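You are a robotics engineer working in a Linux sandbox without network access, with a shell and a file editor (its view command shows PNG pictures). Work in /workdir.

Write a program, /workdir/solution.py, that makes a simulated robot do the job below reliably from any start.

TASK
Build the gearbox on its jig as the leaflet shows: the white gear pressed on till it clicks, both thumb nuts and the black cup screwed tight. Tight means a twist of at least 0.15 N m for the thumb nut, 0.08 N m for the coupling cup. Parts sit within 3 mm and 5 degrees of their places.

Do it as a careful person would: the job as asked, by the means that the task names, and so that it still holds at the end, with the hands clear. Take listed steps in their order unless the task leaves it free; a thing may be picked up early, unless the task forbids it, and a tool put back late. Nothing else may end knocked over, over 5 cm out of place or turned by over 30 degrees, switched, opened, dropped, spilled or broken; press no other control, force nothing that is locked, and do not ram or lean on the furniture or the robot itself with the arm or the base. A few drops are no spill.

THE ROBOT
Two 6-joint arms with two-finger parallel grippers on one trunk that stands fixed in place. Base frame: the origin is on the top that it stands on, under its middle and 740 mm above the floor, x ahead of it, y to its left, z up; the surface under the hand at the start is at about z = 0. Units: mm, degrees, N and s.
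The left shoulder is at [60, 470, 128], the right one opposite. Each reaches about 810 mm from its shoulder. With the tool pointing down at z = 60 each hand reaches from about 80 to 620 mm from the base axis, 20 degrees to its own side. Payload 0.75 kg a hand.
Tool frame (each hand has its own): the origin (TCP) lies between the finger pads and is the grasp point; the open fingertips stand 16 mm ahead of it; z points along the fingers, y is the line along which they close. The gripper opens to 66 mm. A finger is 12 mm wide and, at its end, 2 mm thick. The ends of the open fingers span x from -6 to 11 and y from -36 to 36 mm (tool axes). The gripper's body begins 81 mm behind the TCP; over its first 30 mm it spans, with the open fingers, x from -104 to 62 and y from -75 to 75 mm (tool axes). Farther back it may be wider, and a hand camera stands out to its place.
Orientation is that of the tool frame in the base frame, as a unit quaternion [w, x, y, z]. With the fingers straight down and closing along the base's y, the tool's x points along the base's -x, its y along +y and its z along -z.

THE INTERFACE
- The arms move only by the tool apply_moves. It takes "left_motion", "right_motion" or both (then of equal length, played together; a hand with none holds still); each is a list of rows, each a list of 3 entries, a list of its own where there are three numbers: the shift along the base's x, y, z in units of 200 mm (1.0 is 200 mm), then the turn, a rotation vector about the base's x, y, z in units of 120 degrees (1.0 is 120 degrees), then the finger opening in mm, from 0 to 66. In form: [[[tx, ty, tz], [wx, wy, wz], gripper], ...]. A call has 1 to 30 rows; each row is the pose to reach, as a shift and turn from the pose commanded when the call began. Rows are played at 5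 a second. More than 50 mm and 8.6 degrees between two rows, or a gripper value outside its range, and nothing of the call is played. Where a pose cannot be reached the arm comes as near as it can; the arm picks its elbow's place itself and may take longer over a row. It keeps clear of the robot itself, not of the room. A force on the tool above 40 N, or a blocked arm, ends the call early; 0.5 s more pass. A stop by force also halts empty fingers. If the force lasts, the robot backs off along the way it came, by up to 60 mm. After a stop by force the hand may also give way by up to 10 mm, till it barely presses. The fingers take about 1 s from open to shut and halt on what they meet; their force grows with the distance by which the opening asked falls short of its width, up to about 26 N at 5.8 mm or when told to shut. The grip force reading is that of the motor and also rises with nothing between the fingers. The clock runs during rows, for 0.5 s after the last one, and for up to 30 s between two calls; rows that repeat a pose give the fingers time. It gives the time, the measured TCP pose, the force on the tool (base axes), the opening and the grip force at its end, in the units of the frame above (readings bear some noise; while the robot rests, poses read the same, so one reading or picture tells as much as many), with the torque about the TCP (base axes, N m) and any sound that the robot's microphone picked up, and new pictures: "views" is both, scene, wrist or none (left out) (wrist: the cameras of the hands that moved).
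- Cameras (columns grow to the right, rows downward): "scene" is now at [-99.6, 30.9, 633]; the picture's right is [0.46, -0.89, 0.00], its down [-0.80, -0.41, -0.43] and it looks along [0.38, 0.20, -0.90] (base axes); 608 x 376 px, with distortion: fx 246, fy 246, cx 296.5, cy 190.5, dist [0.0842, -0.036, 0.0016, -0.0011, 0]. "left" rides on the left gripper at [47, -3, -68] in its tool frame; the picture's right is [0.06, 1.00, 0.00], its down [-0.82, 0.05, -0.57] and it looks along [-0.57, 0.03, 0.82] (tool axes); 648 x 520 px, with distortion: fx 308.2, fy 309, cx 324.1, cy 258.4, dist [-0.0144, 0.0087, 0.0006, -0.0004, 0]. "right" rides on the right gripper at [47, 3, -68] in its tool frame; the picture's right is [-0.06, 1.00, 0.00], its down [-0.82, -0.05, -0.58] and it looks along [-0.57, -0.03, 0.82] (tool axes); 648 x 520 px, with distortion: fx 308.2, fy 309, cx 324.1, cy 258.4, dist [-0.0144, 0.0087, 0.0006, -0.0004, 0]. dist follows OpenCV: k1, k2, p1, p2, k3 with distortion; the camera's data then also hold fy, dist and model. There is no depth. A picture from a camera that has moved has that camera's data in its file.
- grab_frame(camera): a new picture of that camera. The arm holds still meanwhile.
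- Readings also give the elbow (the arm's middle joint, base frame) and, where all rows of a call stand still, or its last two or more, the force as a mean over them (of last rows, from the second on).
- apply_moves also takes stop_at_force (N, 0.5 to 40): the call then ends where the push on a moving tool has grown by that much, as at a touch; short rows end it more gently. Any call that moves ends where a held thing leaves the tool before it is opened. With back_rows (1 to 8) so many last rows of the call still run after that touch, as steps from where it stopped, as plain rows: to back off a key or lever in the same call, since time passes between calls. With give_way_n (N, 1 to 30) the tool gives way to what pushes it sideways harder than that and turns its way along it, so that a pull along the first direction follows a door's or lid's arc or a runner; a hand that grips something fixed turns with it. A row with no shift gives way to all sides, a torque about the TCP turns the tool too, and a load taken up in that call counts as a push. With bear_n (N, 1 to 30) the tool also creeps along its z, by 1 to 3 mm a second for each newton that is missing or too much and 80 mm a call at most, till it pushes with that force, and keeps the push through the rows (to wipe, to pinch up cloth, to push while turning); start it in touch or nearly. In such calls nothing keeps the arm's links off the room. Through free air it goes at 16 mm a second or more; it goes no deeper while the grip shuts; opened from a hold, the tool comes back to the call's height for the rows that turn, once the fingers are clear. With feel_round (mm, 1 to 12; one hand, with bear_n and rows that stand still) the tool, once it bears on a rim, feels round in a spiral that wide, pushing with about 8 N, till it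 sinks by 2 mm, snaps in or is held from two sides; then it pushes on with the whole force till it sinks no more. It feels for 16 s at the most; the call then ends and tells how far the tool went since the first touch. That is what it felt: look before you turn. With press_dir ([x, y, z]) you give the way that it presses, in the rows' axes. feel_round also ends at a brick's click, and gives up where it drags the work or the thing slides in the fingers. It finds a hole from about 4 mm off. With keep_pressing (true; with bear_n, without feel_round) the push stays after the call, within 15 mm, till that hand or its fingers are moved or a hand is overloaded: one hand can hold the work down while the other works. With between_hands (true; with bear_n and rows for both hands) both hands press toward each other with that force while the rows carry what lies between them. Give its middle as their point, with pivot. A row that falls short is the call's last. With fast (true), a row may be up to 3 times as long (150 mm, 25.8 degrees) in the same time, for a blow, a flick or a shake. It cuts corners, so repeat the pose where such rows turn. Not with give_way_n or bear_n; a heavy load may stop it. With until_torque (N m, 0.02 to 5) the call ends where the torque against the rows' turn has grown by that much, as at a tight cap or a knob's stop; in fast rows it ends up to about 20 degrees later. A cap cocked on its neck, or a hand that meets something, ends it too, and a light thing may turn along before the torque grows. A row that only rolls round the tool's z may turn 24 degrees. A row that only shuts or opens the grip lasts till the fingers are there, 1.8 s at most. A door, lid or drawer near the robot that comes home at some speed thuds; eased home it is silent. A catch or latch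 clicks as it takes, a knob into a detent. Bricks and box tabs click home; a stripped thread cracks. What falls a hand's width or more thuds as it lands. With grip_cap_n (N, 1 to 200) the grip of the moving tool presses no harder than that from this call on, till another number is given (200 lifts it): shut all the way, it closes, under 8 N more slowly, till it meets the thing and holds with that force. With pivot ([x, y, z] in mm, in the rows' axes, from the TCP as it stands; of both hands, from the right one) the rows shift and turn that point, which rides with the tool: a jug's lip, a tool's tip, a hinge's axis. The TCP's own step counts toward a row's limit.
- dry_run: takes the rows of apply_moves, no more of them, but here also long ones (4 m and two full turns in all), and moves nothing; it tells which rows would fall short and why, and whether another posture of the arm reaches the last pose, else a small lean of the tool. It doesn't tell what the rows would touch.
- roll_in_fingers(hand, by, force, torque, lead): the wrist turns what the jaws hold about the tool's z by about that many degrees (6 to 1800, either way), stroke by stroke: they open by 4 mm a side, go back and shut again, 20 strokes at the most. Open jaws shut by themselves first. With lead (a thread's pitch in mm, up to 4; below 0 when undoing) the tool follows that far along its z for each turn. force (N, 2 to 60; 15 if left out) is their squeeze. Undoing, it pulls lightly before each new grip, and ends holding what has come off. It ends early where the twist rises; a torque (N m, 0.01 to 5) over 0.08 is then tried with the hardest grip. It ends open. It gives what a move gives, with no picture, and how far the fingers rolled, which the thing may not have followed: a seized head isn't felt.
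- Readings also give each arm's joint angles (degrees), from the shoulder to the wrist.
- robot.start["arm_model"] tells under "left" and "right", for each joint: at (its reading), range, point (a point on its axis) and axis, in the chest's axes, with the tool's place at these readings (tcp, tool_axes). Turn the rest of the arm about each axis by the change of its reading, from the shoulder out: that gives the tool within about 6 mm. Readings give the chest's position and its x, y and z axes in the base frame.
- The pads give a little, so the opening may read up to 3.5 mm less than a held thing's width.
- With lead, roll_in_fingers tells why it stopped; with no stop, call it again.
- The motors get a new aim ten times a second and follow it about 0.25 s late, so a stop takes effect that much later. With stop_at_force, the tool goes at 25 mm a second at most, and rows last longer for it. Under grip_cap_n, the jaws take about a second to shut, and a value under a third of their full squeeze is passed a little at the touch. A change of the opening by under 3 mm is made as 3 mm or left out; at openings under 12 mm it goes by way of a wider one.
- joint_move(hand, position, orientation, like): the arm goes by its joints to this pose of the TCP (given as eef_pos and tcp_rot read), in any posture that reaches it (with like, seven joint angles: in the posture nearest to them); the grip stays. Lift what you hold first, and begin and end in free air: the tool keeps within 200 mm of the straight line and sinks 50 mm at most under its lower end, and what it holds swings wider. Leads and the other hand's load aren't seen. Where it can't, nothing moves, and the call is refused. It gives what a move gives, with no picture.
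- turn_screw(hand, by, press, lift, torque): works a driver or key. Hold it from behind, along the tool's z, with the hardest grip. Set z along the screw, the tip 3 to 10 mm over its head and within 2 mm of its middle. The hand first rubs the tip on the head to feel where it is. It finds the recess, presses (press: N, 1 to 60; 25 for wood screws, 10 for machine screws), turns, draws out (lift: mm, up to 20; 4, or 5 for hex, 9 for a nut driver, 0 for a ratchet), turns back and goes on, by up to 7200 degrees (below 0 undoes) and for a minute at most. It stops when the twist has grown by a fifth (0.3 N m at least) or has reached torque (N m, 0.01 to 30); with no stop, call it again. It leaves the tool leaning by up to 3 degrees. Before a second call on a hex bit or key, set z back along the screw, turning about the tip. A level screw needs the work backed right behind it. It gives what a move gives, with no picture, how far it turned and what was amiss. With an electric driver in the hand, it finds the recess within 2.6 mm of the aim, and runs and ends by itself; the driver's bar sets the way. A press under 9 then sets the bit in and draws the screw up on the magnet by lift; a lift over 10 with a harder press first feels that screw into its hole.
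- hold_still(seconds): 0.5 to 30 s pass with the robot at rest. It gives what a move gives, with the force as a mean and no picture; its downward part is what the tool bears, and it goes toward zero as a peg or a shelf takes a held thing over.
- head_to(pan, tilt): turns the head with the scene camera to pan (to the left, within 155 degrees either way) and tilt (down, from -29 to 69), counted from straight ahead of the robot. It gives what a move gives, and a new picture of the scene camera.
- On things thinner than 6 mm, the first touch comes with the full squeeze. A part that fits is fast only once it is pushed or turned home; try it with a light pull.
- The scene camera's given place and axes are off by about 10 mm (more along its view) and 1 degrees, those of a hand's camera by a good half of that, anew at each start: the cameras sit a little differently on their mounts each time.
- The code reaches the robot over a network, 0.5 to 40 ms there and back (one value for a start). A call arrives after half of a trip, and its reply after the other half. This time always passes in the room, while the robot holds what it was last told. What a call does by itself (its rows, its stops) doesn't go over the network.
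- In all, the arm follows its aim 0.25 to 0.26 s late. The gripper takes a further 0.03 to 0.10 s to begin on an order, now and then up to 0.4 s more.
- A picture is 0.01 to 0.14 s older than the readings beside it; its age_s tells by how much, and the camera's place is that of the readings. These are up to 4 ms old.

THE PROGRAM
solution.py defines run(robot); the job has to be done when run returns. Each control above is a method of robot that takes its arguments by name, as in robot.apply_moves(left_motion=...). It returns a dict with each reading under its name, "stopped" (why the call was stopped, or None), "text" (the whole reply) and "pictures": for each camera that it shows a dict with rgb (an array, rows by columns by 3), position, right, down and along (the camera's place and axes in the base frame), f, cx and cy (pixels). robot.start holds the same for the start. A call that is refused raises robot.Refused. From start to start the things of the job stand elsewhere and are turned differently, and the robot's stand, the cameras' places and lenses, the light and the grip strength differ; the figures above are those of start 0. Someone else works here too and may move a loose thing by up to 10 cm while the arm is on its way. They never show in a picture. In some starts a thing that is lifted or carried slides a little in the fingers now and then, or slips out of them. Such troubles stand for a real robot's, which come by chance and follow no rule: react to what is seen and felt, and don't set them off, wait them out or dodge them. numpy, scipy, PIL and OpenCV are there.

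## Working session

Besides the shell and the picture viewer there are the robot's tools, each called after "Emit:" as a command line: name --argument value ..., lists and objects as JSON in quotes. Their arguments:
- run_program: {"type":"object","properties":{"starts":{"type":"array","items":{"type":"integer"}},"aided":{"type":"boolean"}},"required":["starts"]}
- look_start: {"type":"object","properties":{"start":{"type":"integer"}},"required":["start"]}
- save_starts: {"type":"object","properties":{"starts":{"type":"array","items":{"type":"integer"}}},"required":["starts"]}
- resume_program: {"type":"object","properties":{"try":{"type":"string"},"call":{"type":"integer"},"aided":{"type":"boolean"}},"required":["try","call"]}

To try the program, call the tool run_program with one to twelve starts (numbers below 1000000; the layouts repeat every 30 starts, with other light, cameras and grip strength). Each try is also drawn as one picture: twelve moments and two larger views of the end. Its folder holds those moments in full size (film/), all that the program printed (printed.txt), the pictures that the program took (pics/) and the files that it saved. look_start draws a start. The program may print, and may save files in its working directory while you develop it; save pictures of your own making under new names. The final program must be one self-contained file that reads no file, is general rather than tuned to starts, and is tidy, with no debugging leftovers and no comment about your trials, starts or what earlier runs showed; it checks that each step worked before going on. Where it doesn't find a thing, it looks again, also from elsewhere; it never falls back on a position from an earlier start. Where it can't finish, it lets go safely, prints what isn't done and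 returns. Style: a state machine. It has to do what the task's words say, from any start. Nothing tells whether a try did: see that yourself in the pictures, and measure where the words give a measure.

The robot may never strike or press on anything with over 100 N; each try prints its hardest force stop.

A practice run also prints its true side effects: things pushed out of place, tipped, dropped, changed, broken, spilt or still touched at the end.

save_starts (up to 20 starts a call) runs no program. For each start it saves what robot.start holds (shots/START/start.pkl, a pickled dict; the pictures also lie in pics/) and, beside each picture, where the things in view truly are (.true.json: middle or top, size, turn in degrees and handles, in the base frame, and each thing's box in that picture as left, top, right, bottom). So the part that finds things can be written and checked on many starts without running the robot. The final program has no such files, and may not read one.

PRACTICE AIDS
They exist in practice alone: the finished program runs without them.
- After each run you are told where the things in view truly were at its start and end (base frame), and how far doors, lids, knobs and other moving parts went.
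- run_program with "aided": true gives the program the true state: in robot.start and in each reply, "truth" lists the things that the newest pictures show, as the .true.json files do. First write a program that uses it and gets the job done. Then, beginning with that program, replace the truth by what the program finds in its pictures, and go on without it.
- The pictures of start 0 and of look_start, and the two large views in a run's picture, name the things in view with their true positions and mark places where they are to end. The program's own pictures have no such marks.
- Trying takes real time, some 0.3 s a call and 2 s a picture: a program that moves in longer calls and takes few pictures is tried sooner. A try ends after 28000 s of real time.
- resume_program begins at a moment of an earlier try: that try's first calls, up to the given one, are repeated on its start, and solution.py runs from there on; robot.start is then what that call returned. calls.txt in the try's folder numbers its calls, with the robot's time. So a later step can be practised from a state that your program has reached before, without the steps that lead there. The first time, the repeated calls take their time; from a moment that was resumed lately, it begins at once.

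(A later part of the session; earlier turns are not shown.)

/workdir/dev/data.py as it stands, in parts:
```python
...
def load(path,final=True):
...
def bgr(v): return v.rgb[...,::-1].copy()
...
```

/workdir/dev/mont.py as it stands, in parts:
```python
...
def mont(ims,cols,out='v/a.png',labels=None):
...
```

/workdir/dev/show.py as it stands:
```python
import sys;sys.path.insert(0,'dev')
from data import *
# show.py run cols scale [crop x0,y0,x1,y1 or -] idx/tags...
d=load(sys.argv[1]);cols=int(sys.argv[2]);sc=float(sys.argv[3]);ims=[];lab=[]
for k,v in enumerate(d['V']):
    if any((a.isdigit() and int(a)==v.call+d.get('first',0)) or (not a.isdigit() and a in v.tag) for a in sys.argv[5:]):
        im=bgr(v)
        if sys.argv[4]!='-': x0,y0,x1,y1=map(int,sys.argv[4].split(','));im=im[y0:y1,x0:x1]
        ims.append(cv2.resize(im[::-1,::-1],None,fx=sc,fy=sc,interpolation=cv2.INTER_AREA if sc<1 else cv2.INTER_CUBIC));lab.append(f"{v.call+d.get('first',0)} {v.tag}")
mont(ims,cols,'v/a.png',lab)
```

```bash
cd /workdir && cat runs/027_start23/out.txt | cut -c1-320;  python dev/show.py 027_start23 4 0.55 - hold placed
```

```text
[679] [([335.0, 292.0, 97.0], 96.0, 0, [83.0, 111.0])]
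[680] [ 67.7   67.73  30.42  25.76  14.1  156.59]
[682] [-14.33 -78.64  87.92] 29.9 [ 64.28  43.75  53.39  32.21  27.92 146.32] [ -8.5 -16.    0.8] 65.9 []
[683] [-13.05 -38.19  22.31] 20.0 [ 67.6   54.88  51.67  59.19   7.52 122.49] [-5.3 -7.3  8.4] 65.9 []
[684] jig [ 0.52 -1.68  0.45 -0.13  0.07  0.  ] 0.83 [0.04 0.07 0.16 0.08 0.1  0.05]
[687] 25 [ -7.55 -23.37  -1.77] 20.0 [ 67.5   61.31  43.57  48.81   8.67 132.71] [-0.9 -0.2 -0.2] 65.9 []
[688] 18 [ -4.88 -17.08   0.45] 19.7 [ 67.59  63.48  38.99  37.15  10.   145.15] [ 6.5  6.3 -3.6] 65.9 []
[690] 14 [ -3.02 -13.8   -1.07] 20.0 [ 67.57  65.19  35.66  30.94  11.59 151.15] [ 3.   4.1 -3.7] 65.9 []
[691] 10 [-3.11 -9.73  0.9 ] 19.8 [ 67.66  66.77  32.22  27.39  13.11 154.7 ] [ 7.3 10.7 -3.9] 65.9 []
[694] 8 [-2.91 -8.53 -6.68] 20.4 [ 67.71  68.26  30.27  24.84  14.1  157.64] [ 8.6 12.1 -3.7] 65.9 []
[696] 6 [-0.96 -5.78  0.64] 20.0 [ 67.66  69.42  26.83  22.03  15.75 160.43] [ -9.8 -14.2   2.8] 65.9 []
[698] [-1.98 -5.52  0.24] 20.0 [ 67.65  69.47  26.79  23.11  15.92 159.32] [-13.8 -15.5   3.8] 38.2 []
[701] [([335.0, 293.0, 75.0], -116.0, 1, [70.0, 80.0])] [([336.0, 293.0, 97.0], 107.0, 1, [83.0, 111.0])]
[708]   roll [-1.14  0.54 19.54] [0.16 0.19] 153.9 0.5 [ 7.1 -4.4  1.6] -0.02 18.4 28.0 []
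[709] 2.05 [([337.0, 293.0, 96.0], 172.0, 2, [82.0, 110.0])]
[714]   roll [-1.55  0.43 17.39] [ 0.06 -0.1 ] 154.0 0.63 [ 8.2 -4.8  2.5] 0.01 18.4 27.5 []
[715] 0.97 [([336.0, 293.0, 95.0], -143.0, 1, [81.0, 109.0])]
[720]   roll [-1.76  0.29 16.31] [-0.04  0.16] 153.9 0.51 [ 8.  -3.9  1.8] 0.09 18.4 27.7 []
[721] -0.1 [([336.0, 292.0, 94.0], -98.0, 1, [79.0, 108.0])]
[726]   roll [ 1.77  4.78 16.19] [-0.06 -0.29] -101.7 0.0 [ 3.8 -2.8  1.9] 0.01 18.6 28.0 ['stopped in row 4 (left hand): the torque grew by the amount asked; the commanded pose is now the measured one']
[727] -0.28 [([336.0, 294.0, 94.0], -152.0, 2, [79.0, 108.0])]
[728]   fine -98.1 0.36 [-2.5  1.3  0. ] 0.1 18.6 28.5 []
[729]   fine -94.7 0.93 [-0.8  0.4  0.4] 0.05 18.6 28.1 []
[730]   fine -90.8 1.1 [-0.8  0.7  0.5] 0.23 18.6 28.3 []
[731]   fine -86.2 0.5 [ 0.2 -0.4  0.9] 0.14 18.6 27.4 []
[732]   fine -82.2 0.51 [ 1.2 -0.2 -0.7] 0.08 18.6 27.5 []
[733]   fine -78.8 1.08 [-1.3 -0.1  0.1] 0.23 18.6 27.9 []
[734]   fine -76.3 2.54 [-3.7  0.5 -0.2] 0.47 18.8 28.2 []
[735]   fine -71.8 2.07 [ 1.2 -2.3  0.8] 0.3 19.2 28.5 []
[736] [([336.0, 294.0, 94.0], -177.0, 2, [79.0, 108.0])]
[740] MARK coupling cup
[740] [-1.71 -5.72 -0.61] 19.9 [ 67.56  69.47  27.    24.5   15.73 158.13] [3.1 2.6 0.7] 38.0 []
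[742] [([335.0, 293.0, 75.0], -157.0, 2, [69.0, 80.0])]
```

View /workdir/v/a.png

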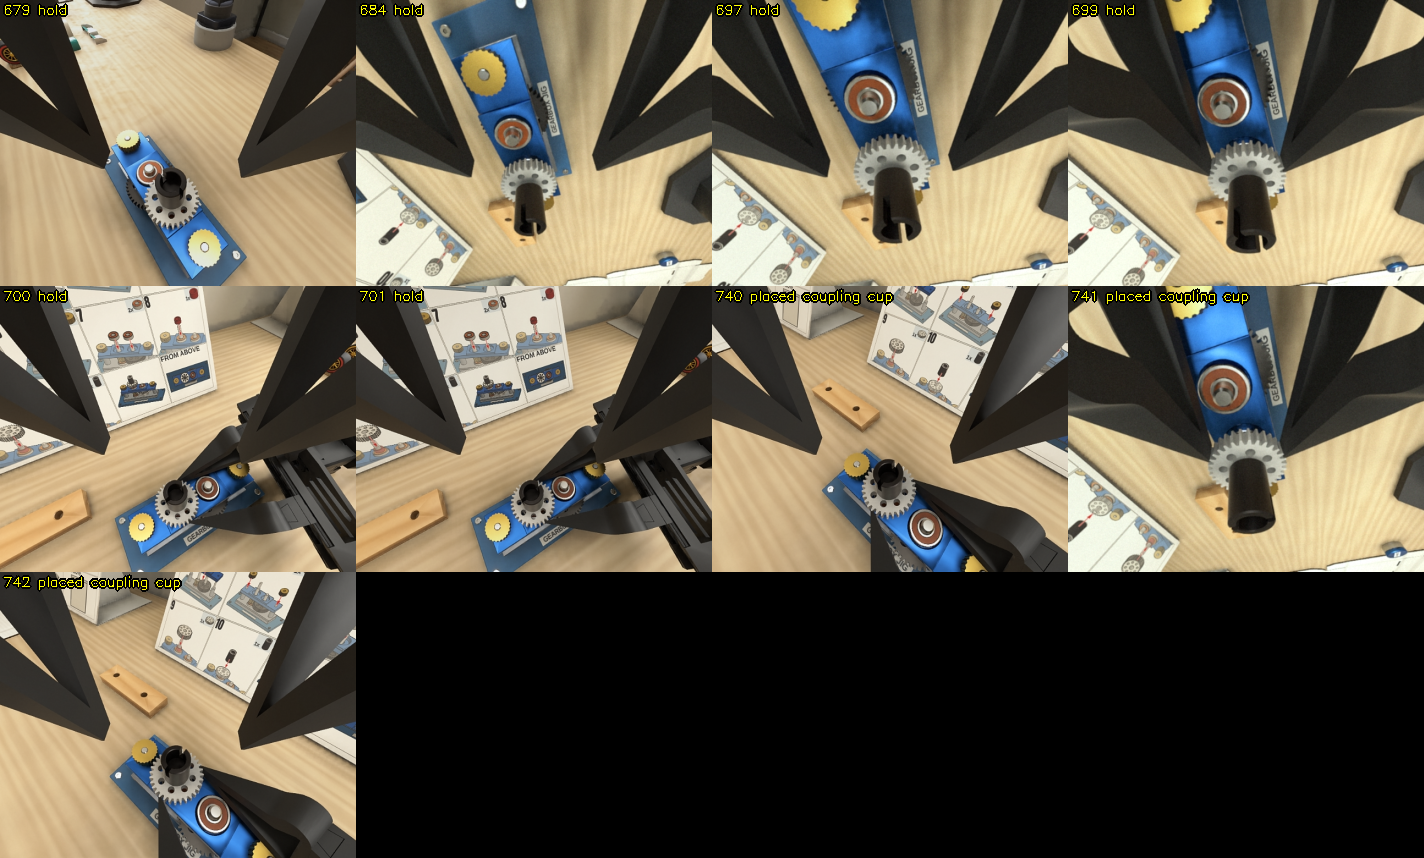

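```bash
cd /workdir
python - <<'EOF'
import sys;sys.path.insert(0,'dev')
from data import *
ims=[]
for s in(2,4,5,8,9,11,12,13,15,16,21,28):
    d=load(f'007_start{s}');ims.append(cv2.resize(bgr(d['V'][2])[::-1,::-1],None,fx=.6,fy=.6,interpolation=cv2.INTER_AREA))
mont(ims,4)
EOF
```

```text
(no output)
```

View /workdir/v/a.png

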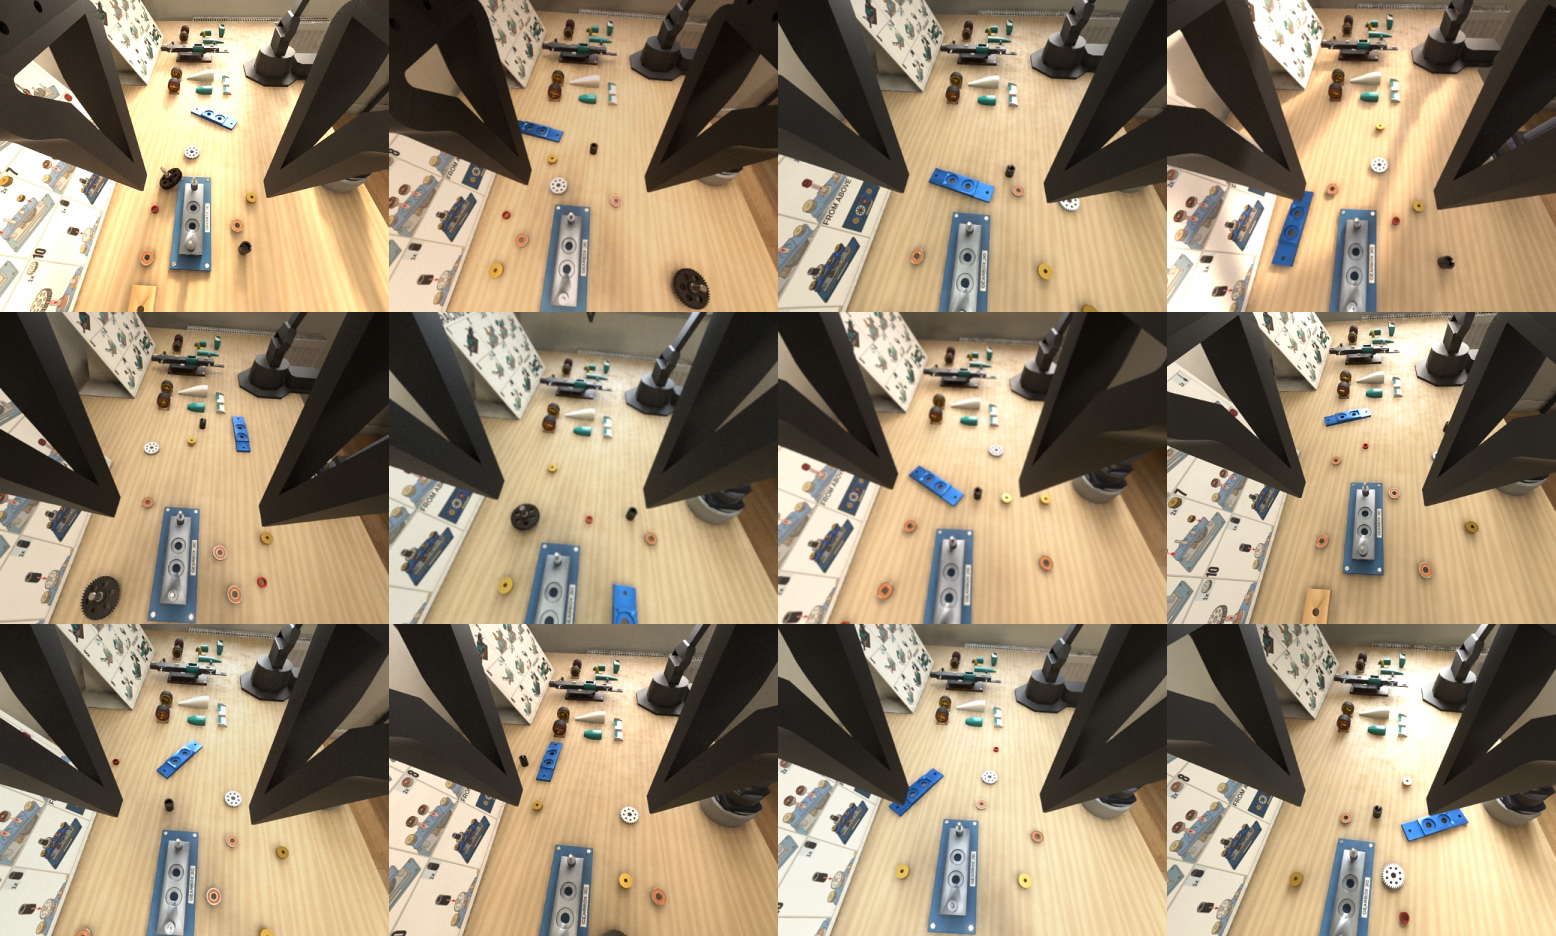

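```bash
cd /workdir && wc -l src/* dev/*.py && cat src/10_geometry.py src/20_vision.py
```

```text
   116 src/10_geometry.py
   249 src/20_vision.py
    55 src/30_jig.py
    98 src/35_parts.py
   244 src/40_arm.py
     9 dev/an3.py
     8 dev/an_settle.py
   101 dev/ba2.py
    21 dev/base0.py
    11 dev/build.py
    17 dev/crops.py
    34 dev/data.py
     8 dev/dbg.py
    45 dev/dimfit.py
    46 dev/dimfit2.py
    25 dev/dims.py
    14 dev/exp1.py
    17 dev/exp2.py
    13 dev/exp3.py
    18 dev/exp4.py
    18 dev/exp5.py
   154 dev/exp_common.py
    26 dev/exp_settle.py
    36 dev/exp_survey.py
    37 dev/exp_two.py
    38 dev/fing.py
    52 dev/geo.py
    24 dev/kin1.py
    18 dev/kin2.py
    14 dev/layouts.py
   779 dev/lib.py
    20 dev/mont.py
    23 dev/sagfit.py
    10 dev/show.py
    10 dev/showheld.py
    27 dev/side.py
    11 dev/stiff.py
    13 dev/t1.py
     7 dev/txt.py
  2466 total
import cv2
import numpy as np
from scipy.spatial import ConvexHull
from scipy.spatial.transform import Rotation


# ---------------------------------------------------------------- geometry

UP = np.array([0.0, 0.0, 1.0])
inverse = np.linalg.inv
norm = np.linalg.norm


def turn(vector):
    """Rotation matrix of a rotation vector in degrees."""
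    return cv2.Rodrigues(np.radians(np.asarray(vector, float)))[0]


def turn_vector(matrix):
    return Rotation.from_matrix(matrix).as_rotvec(degrees=True)


def pose(position=(0, 0, 0), rotation=None):
    frame = np.eye(4)
    frame[:3, 3] = position
    if rotation is not None:
        frame[:3, :3] = rotation
    return frame


def flat_pose(x, y, yaw=0.0, z=0.0):
    return pose((x, y, z), turn(yaw * UP))


def apply(frame, points):
    return np.asarray(points, float) @ frame[:3, :3].T + frame[:3, 3]


def shifted(frame, by):
    return pose(by) @ frame


def gap_between(start, end):
    """The shift and the turn from one pose to another."""
    return np.r_[end[:3, 3] - start[:3, 3], turn_vector(end[:3, :3] @ start[:3, :3].T)]


def unit(vector):
    return vector / max(norm(vector), 1e-9)


def wrap(angle):
    return (angle + 180) % 360 - 180


def heading(vector):
    return np.degrees(np.arctan2(vector[1], vector[0]))


def direction(angle):
    return np.array([np.cos(np.radians(angle)), np.sin(np.radians(angle)), 0.0])


def swing(start, end):
    """Rotation vector of the shortest turn from one direction to another."""
    axis = np.cross(start, end)
    return unit(axis) * np.degrees(np.arctan2(norm(axis), np.dot(start, end)))


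def tilt_of(frame):
    return norm(swing(UP, frame[:3, 2]))


def pointing_down(yaw, lean=(0, 0, 0)):
    """Tool axes with the camera looking toward yaw, leaned by a rotation vector."""
    return turn(lean) @ turn(yaw * UP) @ np.diag([-1.0, 1.0, -1.0])


def lean_toward(bearing, angle):
    """The lean that swings the fingertips toward a bearing."""
    return -angle * direction(bearing + 90)


def grid(*axes):
    return np.stack(np.meshgrid(*axes, indexing="ij"), -1).reshape(-1, len(axes)).astype(float)


def jacobian(function, x, step=1e-3):
    base = function(x)
    return base, np.stack([(function(x + step * e) - base) / step for e in np.eye(len(x))], -1)


class Solid:
    """A convex body, kept as its corners and its bounding planes."""

    def __init__(self, corners):
        self.corners = np.asarray(corners, float)
        self.planes = np.unique(ConvexHull(self.corners).equations.round(5), axis=0)

    def hides(self, points, eye):
        """Which points have this body between them and the eye."""
        start = points @ self.planes[:, :3].T + self.planes[:, 3]
        slope = eye @ self.planes[:, :3].T + self.planes[:, 3] - start
        crossing = -start / np.where(abs(slope) < 1e-9, 1e-9, slope)
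        enter = np.where(slope < 0, crossing, 0).max(1).clip(0)
        leave = np.where(slope >= 0, crossing, 1).min(1).clip(None, 1)
        return (leave - enter) * norm(eye - points, axis=1) > 0.5


def box(x, y, z):
    return Solid(grid(x, y, z))


def cylinder(radius, bottom, top, at=(0, 0)):
    rim = [np.add(at, radius * direction(a)[:2]) for a in range(0, 360, 20)]
    return Solid([(*p, z) for p in rim for z in (bottom, top)])
# ---------------------------------------------------------------- pictures and outlines
# An outline is an array with a row for each sample: point, tangent and contrast.
# Seen from the camera, the inside lies to the left of the tangent.

ANY, DARK, LIGHT, BLUE, NOT_BLUE, RED, NOT_RED, YELLOW, GREY, DULL = range(10)
CONTRASTS = np.array([
    [0, 0, 0], [0.5, 0.5, 0.3], [-0.5, -0.5, -0.3], [1.2, 0, -0.8], [-1.2, 0, 0.8],
    [-1.3, 1.3, 0], [1.3, -1.3, 0], [-0.4, -0.4, 1.5], [1.2, 0, -1.2], [1.2, -0.3, -0.3],
], np.float32)
FAINTEST_EDGE = 7.0
TIP = 15.5
PAD_X = 3.0


def samples(points, tangents, contrast):
    return np.column_stack([points, np.broadcast_to(tangents, np.shape(points)),
                            np.full(len(points), contrast)])


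def line(start, end, contrast, count):
    start, end = np.asarray(start, float), np.asarray(end, float)
    share = (np.arange(count)[:, None] + 1) / (count + 1)
    return samples(start + share * (end - start), unit(end - start), contrast)


def ring(radius, z, contrast, count, at=(0, 0)):
    angle = np.arange(count) * 2 * np.pi / count
    cos, sin = np.cos(angle), np.sin(angle)
    points = np.column_stack([at[0] + radius * cos, at[1] + radius * sin, np.full(count, z)])
    return samples(points, np.column_stack([-sin, cos, 0 * cos]), contrast)


def rectangle(x, y, z, contrast, spacing):
    corners = np.array([(x[0], y[0], z), (x[1], y[0], z), (x[1], y[1], z), (x[0], y[1], z)])
    return np.vstack([line(a, b, contrast, max(2, int(norm(b - a) / spacing)))
                      for a, b in zip(corners, np.roll(corners, -1, 0))])


def facing(outline, eye):
    """Which samples of a level outline top a wall that the eye can see."""
    return ((eye - outline[:, :3]) * np.cross(outline[:, 3:6], UP)).sum(1) > 0


def silhouette(top, bottom, eye):
    """The outer edge of an upright prism, from the outline of its top."""
    edge = top.copy()
    edge[facing(top, eye), 2] = bottom
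    return edge


def flanks(radius, bottom, top, contrast, count, eye, at=(0, 0)):
    """The two sides of an upright cylinder."""
    toward = eye[:2] - at
    if norm(toward) < 1.5 * radius:
        return np.zeros((0, 7))
    half = np.degrees(np.arccos(radius / norm(toward)))
    right, left = (at + radius * direction(heading(toward) + s * half)[:2] for s in (1, -1))
    return np.vstack([line((*right, bottom), (*right, top), contrast, count),
                      line((*left, top), (*left, bottom), contrast, count)])


def drum(radius, bottom, top, contrast, count, eye, at=(0, 0)):
    return np.vstack([silhouette(ring(radius, top, contrast, count, at), bottom, eye),
                      flanks(radius, bottom, top, contrast, int((top - bottom) / 3), eye, at)])


def finger_outline(gap):
    corners = np.array([(14.2, 12.7, -10), (9.2, 1.95, 15), (9.2, 0, 15), (-0.7, 0, 15.1),
                        (-16.9, 4.5, -29.9)]) + (0, gap / 2, 0)
    edges = []
    for side in (-1, 1):
        for first, count in ((0, 14), (2, 5), (3, 14)):
            ends = corners[first:first + 2] * (1, side, 1)
            edges.append(line(*ends[::side], DARK, count))
    return np.vstack(edges)


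def finger_solids(gap):
    blade = np.vstack([grid((-1.2, 9.9), (-0.2, 2.6), (15.6,)), grid((-29, 25), (6, 36), (-60,))])
    root = grid((-28, 30), (2.5, 50), (-60, -44))
    return [Solid((corners + (0, gap / 2, 0)) * (1, side, 1))
            for corners in (blade, root) for side in (-1, 1)]


class View:
    """A hand camera's picture with the joint angles at which it was taken."""

    def __init__(self, arm, picture, joints, gap):
        self.arm, self.joints, self.gap = arm, joints, gap
        self.rgb = picture["rgb"]
        self.size = np.array(self.rgb.shape[1::-1])
        self.focal = np.array([picture["f"], picture.get("fy", picture["f"])])
        self.centre = np.array([picture["cx"], picture["cy"]]) - 0.5
        self.distortion = np.asarray(picture.get("dist", np.zeros(5)), float)
        self.fingers = finger_solids(gap)

    @property
    def tool(self):
        return self.arm.tool_at(self.joints)

    @property
    def camera(self):
        return self.tool @ self.arm.mount

    def pixels(self, points):
        """Projects points that are given in the camera's frame."""
        flat = (points[..., :2] / points[..., 2:].clip(1e-3)).clip(-3, 3)
        x, y = flat[..., 0], flat[..., 1]
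        k1, k2, p1, p2 = self.distortion[:4]
        r = x * x + y * y
        gain = 1 + k1 * r + k2 * r * r
        return self.centre + self.focal * np.stack(
            [x * gain + 2 * p1 * x * y + p2 * (r + 2 * x * x),
             y * gain + p1 * (r + 2 * y * y) + 2 * p2 * x * y], -1)

    def project(self, points):
        return self.pixels(apply(inverse(self.camera), points))

    def on_plane(self, pixels, z):
        """Where the rays of these pixels meet the level z."""
        flat = (np.reshape(pixels, (-1, 1, 2)) - self.centre) / self.focal
        flat = cv2.undistortPoints(flat, np.eye(3), self.distortion).reshape(-1, 2)
        camera = self.camera
        rays = np.column_stack([flat, np.ones(len(flat))]) @ camera[:3, :3].T
        return camera[:3, 3] + rays * (z - camera[2, 3]) / rays[:, 2:].clip(None, -1e-3)

    def sees(self, points, bodies=()):
        """Which points are in the picture and not behind the fingers or a (pose, solids) body."""
        pixels, eye = self.project(points), self.camera[:3, 3]
        seen = ((pixels > 3) & (pixels < self.size - 4)).all(1)
        for frame, solids in [(self.tool, self.fingers), *bodies]:
            back = inverse(frame)
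            for solid in solids:
                seen &= ~solid.hides(apply(back, points), apply(back, eye))
        return seen

    def colours(self, pixels):
        """The colours at a two-dimensional array of pixel positions."""
        pixels = pixels.astype(np.float32)
        return cv2.remap(self.rgb, pixels[..., 0], pixels[..., 1], cv2.INTER_CUBIC,
                         borderMode=cv2.BORDER_REPLICATE).astype(np.float32)


def edge_strength(change, contrast):
    """How well each outward change of colour (sample, place, rgb) suits its sample."""
    contrast = contrast.astype(int)
    signed = np.einsum("spc,sc->sp", change, CONTRASTS[contrast])
    return np.where(contrast[:, None] == ANY, 0.7 * norm(change, axis=2), signed)


def trace(view, outline, frame):
    """Pixels and outward normals of an outline whose frame is given in the camera's."""
    pixels = view.pixels(apply(frame, outline[:, :3]))
    along = view.pixels(apply(frame, outline[:, :3] + 0.1 * outline[:, 3:6])) - pixels
    along /= norm(along, axis=1)[:, None].clip(1e-9)
    return pixels, along[:, ::-1] * (-1, 1)


def edges_near(view, pixels, normals, contrast, reach):
    """Offsets along the normals and strengths of the edges near each sample."""
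    steps = np.arange(-reach - 1, reach + 1.01, 0.5)
    across = pixels[:, None] + steps[None, :, None] * normals[:, None]
    along = (normals[:, ::-1] * (-1, 1))[:, None]
    profile = sum(view.colours(across + side * along) for side in (-1, 0, 1)) / 3
    strength = edge_strength(profile[:, 2:] - profile[:, :-2], contrast)
    before, here, after = strength[:, :-2], strength[:, 1:-1], strength[:, 2:]
    peak = (here >= before) & (here > after) & (here > FAINTEST_EDGE)
    bend = (before - 2 * here + after).clip(None, -1e-6)
    return steps[2:-2] + (0.25 * (before - after) / bend).clip(-0.5, 0.5), here * peak


class Fit:
    """Fits the parameters x of place(x), a pose, so that an outline lies on the edges seen.

    outline_for(eye) gives the outline, spread the expected size of each parameter,
    and trials a set of parameters to begin the search from.
    """

    def __init__(self, view, outline_for, place, spread, reaches=(4, 2.5, 1.5), trials=None,
                 solids=(), bodies=(), shown=None):
        self.view, self.outline_for, self.place = view, outline_for, place
        self.solids, self.bodies, self.shown = solids, bodies, shown or view.sees
        self.to_camera = inverse(view.camera)
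        self.prior = np.diag(1 / np.square(np.asarray(spread, float)))
        self.x = np.zeros(len(spread))
        self.support, self.count, self.share = 0.0, 0, 0.0
        self.error = np.asarray(spread, float)
        if trials is not None:
            self.search(np.pad(trials, ((0, 0), (0, len(spread) - trials.shape[1]))))
        for reach in reaches:
            self.refine(reach)
        self.pose = place(self.x)

    def visible(self):
        frame = self.place(self.x)
        outline = self.outline_for(inverse(self.to_camera @ frame)[:3, 3])
        seen = self.shown(apply(frame, outline[:, :3]), [(frame, self.solids), *self.bodies])
        self.count, self.share = seen.sum(), seen.mean()
        return outline[seen]

    def linearised(self, outline):
        """Pixels, normals and the pixels' motion with each parameter."""
        pixels, motion = jacobian(lambda x: self.view.pixels(
            apply(self.to_camera @ self.place(x), outline[:, :3])), self.x)
        return pixels, trace(self.view, outline, self.to_camera @ self.place(self.x))[1], motion

    def search(self, trials):
        outline = self.visible()
        if len(outline) < 8:
            return
        pixels, normals, motion = self.linearised(outline)
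        places = pixels[:, None] + np.einsum("sck,tk->stc", motion, trials)
        step = 1.3 * normals[:, None]
        change = self.view.colours(places + step) - self.view.colours(places - step)
        score = np.tanh(edge_strength(change, outline[:, 6]) / 50).mean(0)
        score -= 0.004 * (trials @ self.prior * trials).sum(1)
        self.x = trials[np.argmax(score)].copy()

    def refine(self, reach):
        outline = self.visible()
        if len(outline) < 8:
            self.support = 0.0
            return
        pixels, normals, motion = self.linearised(outline)
        slopes = np.einsum("sck,sc->sk", motion, normals)
        offsets, strength = edges_near(self.view, pixels, normals, outline[:, 6], reach)
        rows, step = np.arange(len(outline)), np.zeros(len(self.x))
        for width in reach * np.array([0.8, 0.6, 0.45, 0.35, 0.3]):
            misses = offsets - (slopes @ step)[:, None]
            best = np.argmax(strength / (1 + (misses / (2 * width)) ** 2), axis=1)
            found, miss = offsets[rows, best], misses[rows, best]
            weight = 3 * np.tanh(strength[rows, best] / 25) / (1 + (miss / width) ** 2) ** 2
            certainty = slopes.T @ (slopes * weight[:, None]) + self.prior
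            step = np.linalg.solve(certainty, slopes.T @ (weight * found) - self.prior @ self.x)
        self.x = self.x + step
        self.error = np.sqrt(np.diag(inverse(certainty)))
        self.outline = outline
        self.hits = (strength[rows, best] > 0) & (abs(found - slopes @ step) < 0.9)
        self.support = self.hits.mean()
        self.matches = [a[self.hits] for a in
                        (outline[:, :3], pixels + found[:, None] * normals, normals)]


def nudged(frame):
    """place(x) for a shift along the base's axes and a turn about the frame's origin."""
    def place(x):
        x = np.pad(x, (0, 6 - len(x)))
        return pose(frame[:3, 3] + x[:3], turn(x[3:]) @ frame[:3, :3])
    return place
```

```bash
cd /workdir && cat src/30_jig.py src/35_parts.py
```

```text
# ---------------------------------------------------------------- the jig
# Its frame lies on the bench under the plate's middle, with the label toward -x.

PLATE_TOP, BASE_TOP, POCKET_FLOOR, SHOULDER_TOP, POST_TOP = 8.0, 19.9, 16.0, 45.9, 68.3
INPUT_Y, OUTPUT_Y = 21.5, -16.2
POSTS_Y = (62.3, -60.55)
JIG_SOLIDS = [box((-38, 38), (-96, 96), (0, PLATE_TOP)),
              box((-20.8, 20.8), (-71.4, 73), (0, BASE_TOP)),
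              *(cylinder(7.5, 0, SHOULDER_TOP, (0, y)) for y in POSTS_Y),
              *(cylinder(3.0, 0, POST_TOP, (0, y)) for y in POSTS_Y)]


def jig_outline(eye):
    parts = [silhouette(rectangle((-38, 38), (-96, 96), PLATE_TOP, BLUE, 5), 0, eye),
             rectangle((-34.74, -25.52), (-30.3, 30.2), PLATE_TOP, LIGHT, 3),
             rectangle((-20.8, 20.8), (-71.4, 73), BASE_TOP, ANY, 5)]
    for y in (INPUT_Y, OUTPUT_Y):
        parts.append(ring(13.9, BASE_TOP, ANY, 24, (0, y)))
    for y in POSTS_Y:
        parts += [ring(2.62, POST_TOP, ANY, 10, (0, y)), ring(7.4, SHOULDER_TOP, ANY, 16, (0, y)),
                  flanks(7.45, BASE_TOP, SHOULDER_TOP, ANY, 4, eye, (0, y))]
    for corner in grid((-30.15, 30.15), (-88.37, 88.37)):
        parts.append(ring(3.48, 9.7, NOT_BLUE, 8, corner))
    return np.vstack(parts)


def blobs(mask, smallest):
    """The convex hulls of a mask's larger patches."""
    contours = cv2.findContours(mask.astype(np.uint8), cv2.RETR_EXTERNAL, cv2.CHAIN_APPROX_SIMPLE)[0]
    return [cv2.convexHull(c)[:, 0] for c in contours if cv2.contourArea(c) > smallest]


def blue_rectangles(view, z):
    """Middle, length, width and heading of each blue patch, taken to lie at the level z."""
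    rgb = cv2.GaussianBlur(view.rgb, (0, 0), 1).astype(np.float32)
    blue = rgb[..., 2] - rgb[..., 0] > 0.06 * (rgb[..., 2] + rgb[..., 0]) + 3
    for hull in blobs(cv2.morphologyEx(blue.astype(np.uint8), cv2.MORPH_CLOSE, np.ones((5, 5))), 200):
        middle, (a, b), angle = cv2.minAreaRect(view.on_plane(hull, z)[:, :2].astype(np.float32))
        yield np.array(middle), max(a, b), min(a, b), angle + (0 if a > b else 90)


def fit_jig(view, guess, slack):
    """Fits the jig's whole pose, starting up to slack mm from the guess."""
    span = np.arange(-slack, slack + 0.1, 1.0)
    return Fit(view, jig_outline, nudged(guess), [slack, slack, slack] + [slack / 5] * 3,
               (9, 6, 4, 2.5, 1.5, 1.5), grid(span, span, (-slack / 2, 0, slack / 2)), JIG_SOLIDS)


def find_jig(views):
    """The best fit of the jig in any of these views, or None."""
    fits = [fit_jig(view, flat_pose(*middle, angle + quarter), 12)
            for view in views for middle, length, width, angle in blue_rectangles(view, PLATE_TOP)
            if 160 < length < 235 and 58 < width < 110 for quarter in (90, -90)]
    fits = [fit for fit in fits if fit.support > 0.55 and fit.share > 0.5]
    return max(fits, key=lambda fit: fit.support * np.sqrt(fit.share), default=None)
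# ---------------------------------------------------------------- the parts
# A part's frame lies under its middle. The bridge's y runs toward its shorter end.

BRIDGE_POCKETS_Y, BRIDGE_HOLE_Y, BRIDGE_BLOCK_Y = (20.6, -17.05), 61.4, (-36.1, 39.6)


def teeth(count, module, z, contrast):
    """The tips and flanks of a spur gear's teeth."""
    pitch = count * module / 2
    tooth = np.array([(pitch + module, 0, z, 0, 1, 0, contrast),
                      (pitch, -0.68 * module, z, 0.94, 0.34, 0, contrast),
                      (pitch, 0.68 * module, z, -0.94, 0.34, 0, contrast)])
    spins = [turn(UP * 360 * k / count) for k in range(count)]
    return np.vstack([samples(tooth[:, :3] @ s.T, tooth[:, 3:6] @ s.T, contrast) for s in spins])


def bearing_outline(eye):
    return np.vstack([ring(10.85, 8, RED, 48), ring(6.87, 8, NOT_RED, 32)])


def spacer_outline(eye):
    return np.vstack([drum(8.0, 0, 8, RED, 40, eye), ring(5.05, 8, DULL, 24)])


def nut_outline(eye):
    return np.vstack([ring(3.15, 13, DARK, 24), drum(11.6, 3, 13, YELLOW, 48, eye)])


def gear_outline(eye):
    holes = [ring(2.4, 9, DARK, 10, 13 * direction(a)[:2]) for a in range(0, 360, 45)]
    return np.vstack([ring(4.85, 9, DARK, 24), *holes])


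def cup_outline(eye):
    rim = ring(9.8, 28, DARK, 48)
    return np.vstack([rim, ring(6.6, 28, DARK, 24), flanks(9.8, 8, 28, DARK, 6, eye)])


def input_shaft_outline(eye):
    return np.vstack([teeth(16, 1.25, 26, ANY), ring(3.5, 76, ANY, 24), flanks(4, 61, 75, GREY, 8, eye)])


def output_shaft_outline(eye):
    return np.vstack([teeth(44, 1.25, 24.5, DARK), ring(3.7, 57, ANY, 32)])


def bridge_outline(eye):
    rim = rectangle((-18.9, 18.9), (-72, 72), 8, BLUE, 4)
    rim[(rim[:, 1] > BRIDGE_BLOCK_Y[0]) & (rim[:, 1] < BRIDGE_BLOCK_Y[1]), 2] = 12
    parts = [silhouette(rim, 0, eye)]
    parts += [line((-19, y, 12), (19, y, 12), ANY, 8) for y in BRIDGE_BLOCK_Y]
    parts += [ring(3.15, 8, DARK, 16, (0, y)) for y in (BRIDGE_HOLE_Y, -BRIDGE_HOLE_Y)]
    for y in BRIDGE_POCKETS_Y:
        parts += [ring(6.25, 8, ANY, 20, (0, y)), ring(13.7, 12, ANY, 24, (0, y))]
    return np.vstack(parts)


class Kind:
    """What is known of a kind of part. Its look repeats with each period of yaw."""

    def __init__(self, name, outline, solids, period, width, tips_at, held_at):
        self.name, self.outline, self.solids, self.period = name, outline, solids, period
        self.width, self.tips_at, self.held_at = width, tips_at, held_at
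        corners = np.vstack([solid.corners for solid in solids])
        self.radius, self.height = norm(corners[:, :2], axis=1).max(), corners[:, 2].max()


BEARING = Kind("bearing", bearing_outline, [cylinder(13, 0, 7.8)], 0, 26, 2.5, PAD_X)
SPACER = Kind("spacer", spacer_outline, [cylinder(7.8, 0, 7.8)], 0, 16, 2.5, PAD_X)
NUT = Kind("thumb nut", nut_outline, [cylinder(11.3, 0, 12.8)], 0, 23, 3, PAD_X)
GEAR = Kind("white gear", gear_outline, [cylinder(20.5, 0, 8.8)], 45, 41, 2.5, PAD_X)
CUP = Kind("cup", cup_outline, [cylinder(9.5, 0, 27.8)], 0, 19, 10, PAD_X)
INPUT_SHAFT = Kind("input shaft", input_shaft_outline,
                   [cylinder(8.4, 12, 25.8), cylinder(4.8, 0, 60), cylinder(3.4, 0, 75.8)], 22.5, 9.6, 42, PAD_X)
OUTPUT_SHAFT = Kind("output shaft", output_shaft_outline,
                    [cylinder(26.5, 14, 23.8), cylinder(4.6, 0, 55.8)], 360 / 44, 9.6, 35, PAD_X)
BRIDGE = Kind("bridge", bridge_outline, [box((-18.5, 18.5), (-71.5, 71.5), (0, 7.8))], 360, 38, 2.5, PAD_X)


def spun(frame, about):
    """place(x) for a shift in x and y, a spin of the part, a shift in z and a tilt."""
    within = inverse(about) @ frame

    def place(x):
        x = np.pad(x, (0, 6 - len(x)))
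        return about @ pose(x[[0, 1, 3]], turn((*x[4:], 0))) @ within @ flat_pose(0, 0, x[2])
    return place


def fit_part(view, kind, guess, spread, about=None, bodies=()):
    """Fits a part near a guess; spread is that of the parameters of spun."""
    about = pose(guess[:3, 3]) if about is None else about
    spans = [np.linspace(-s, s, 2 * int(np.ceil(s / 0.7)) + 1) for s in spread[:2]]
    trials = grid(*spans, np.linspace(-0.4, 0.4, 9) * spread[2] if kind.period else [0])
    yaws = np.arange(0, kind.period - 1, 7.5) if 0 < kind.period < 360 else [0]
    fits = [Fit(view, kind.outline, spun(guess @ flat_pose(0, 0, yaw), about), spread,
                (4, 3, 2, 1.5), trials, kind.solids, bodies) for yaw in yaws]
    return max(fits, key=lambda fit: fit.support)
```

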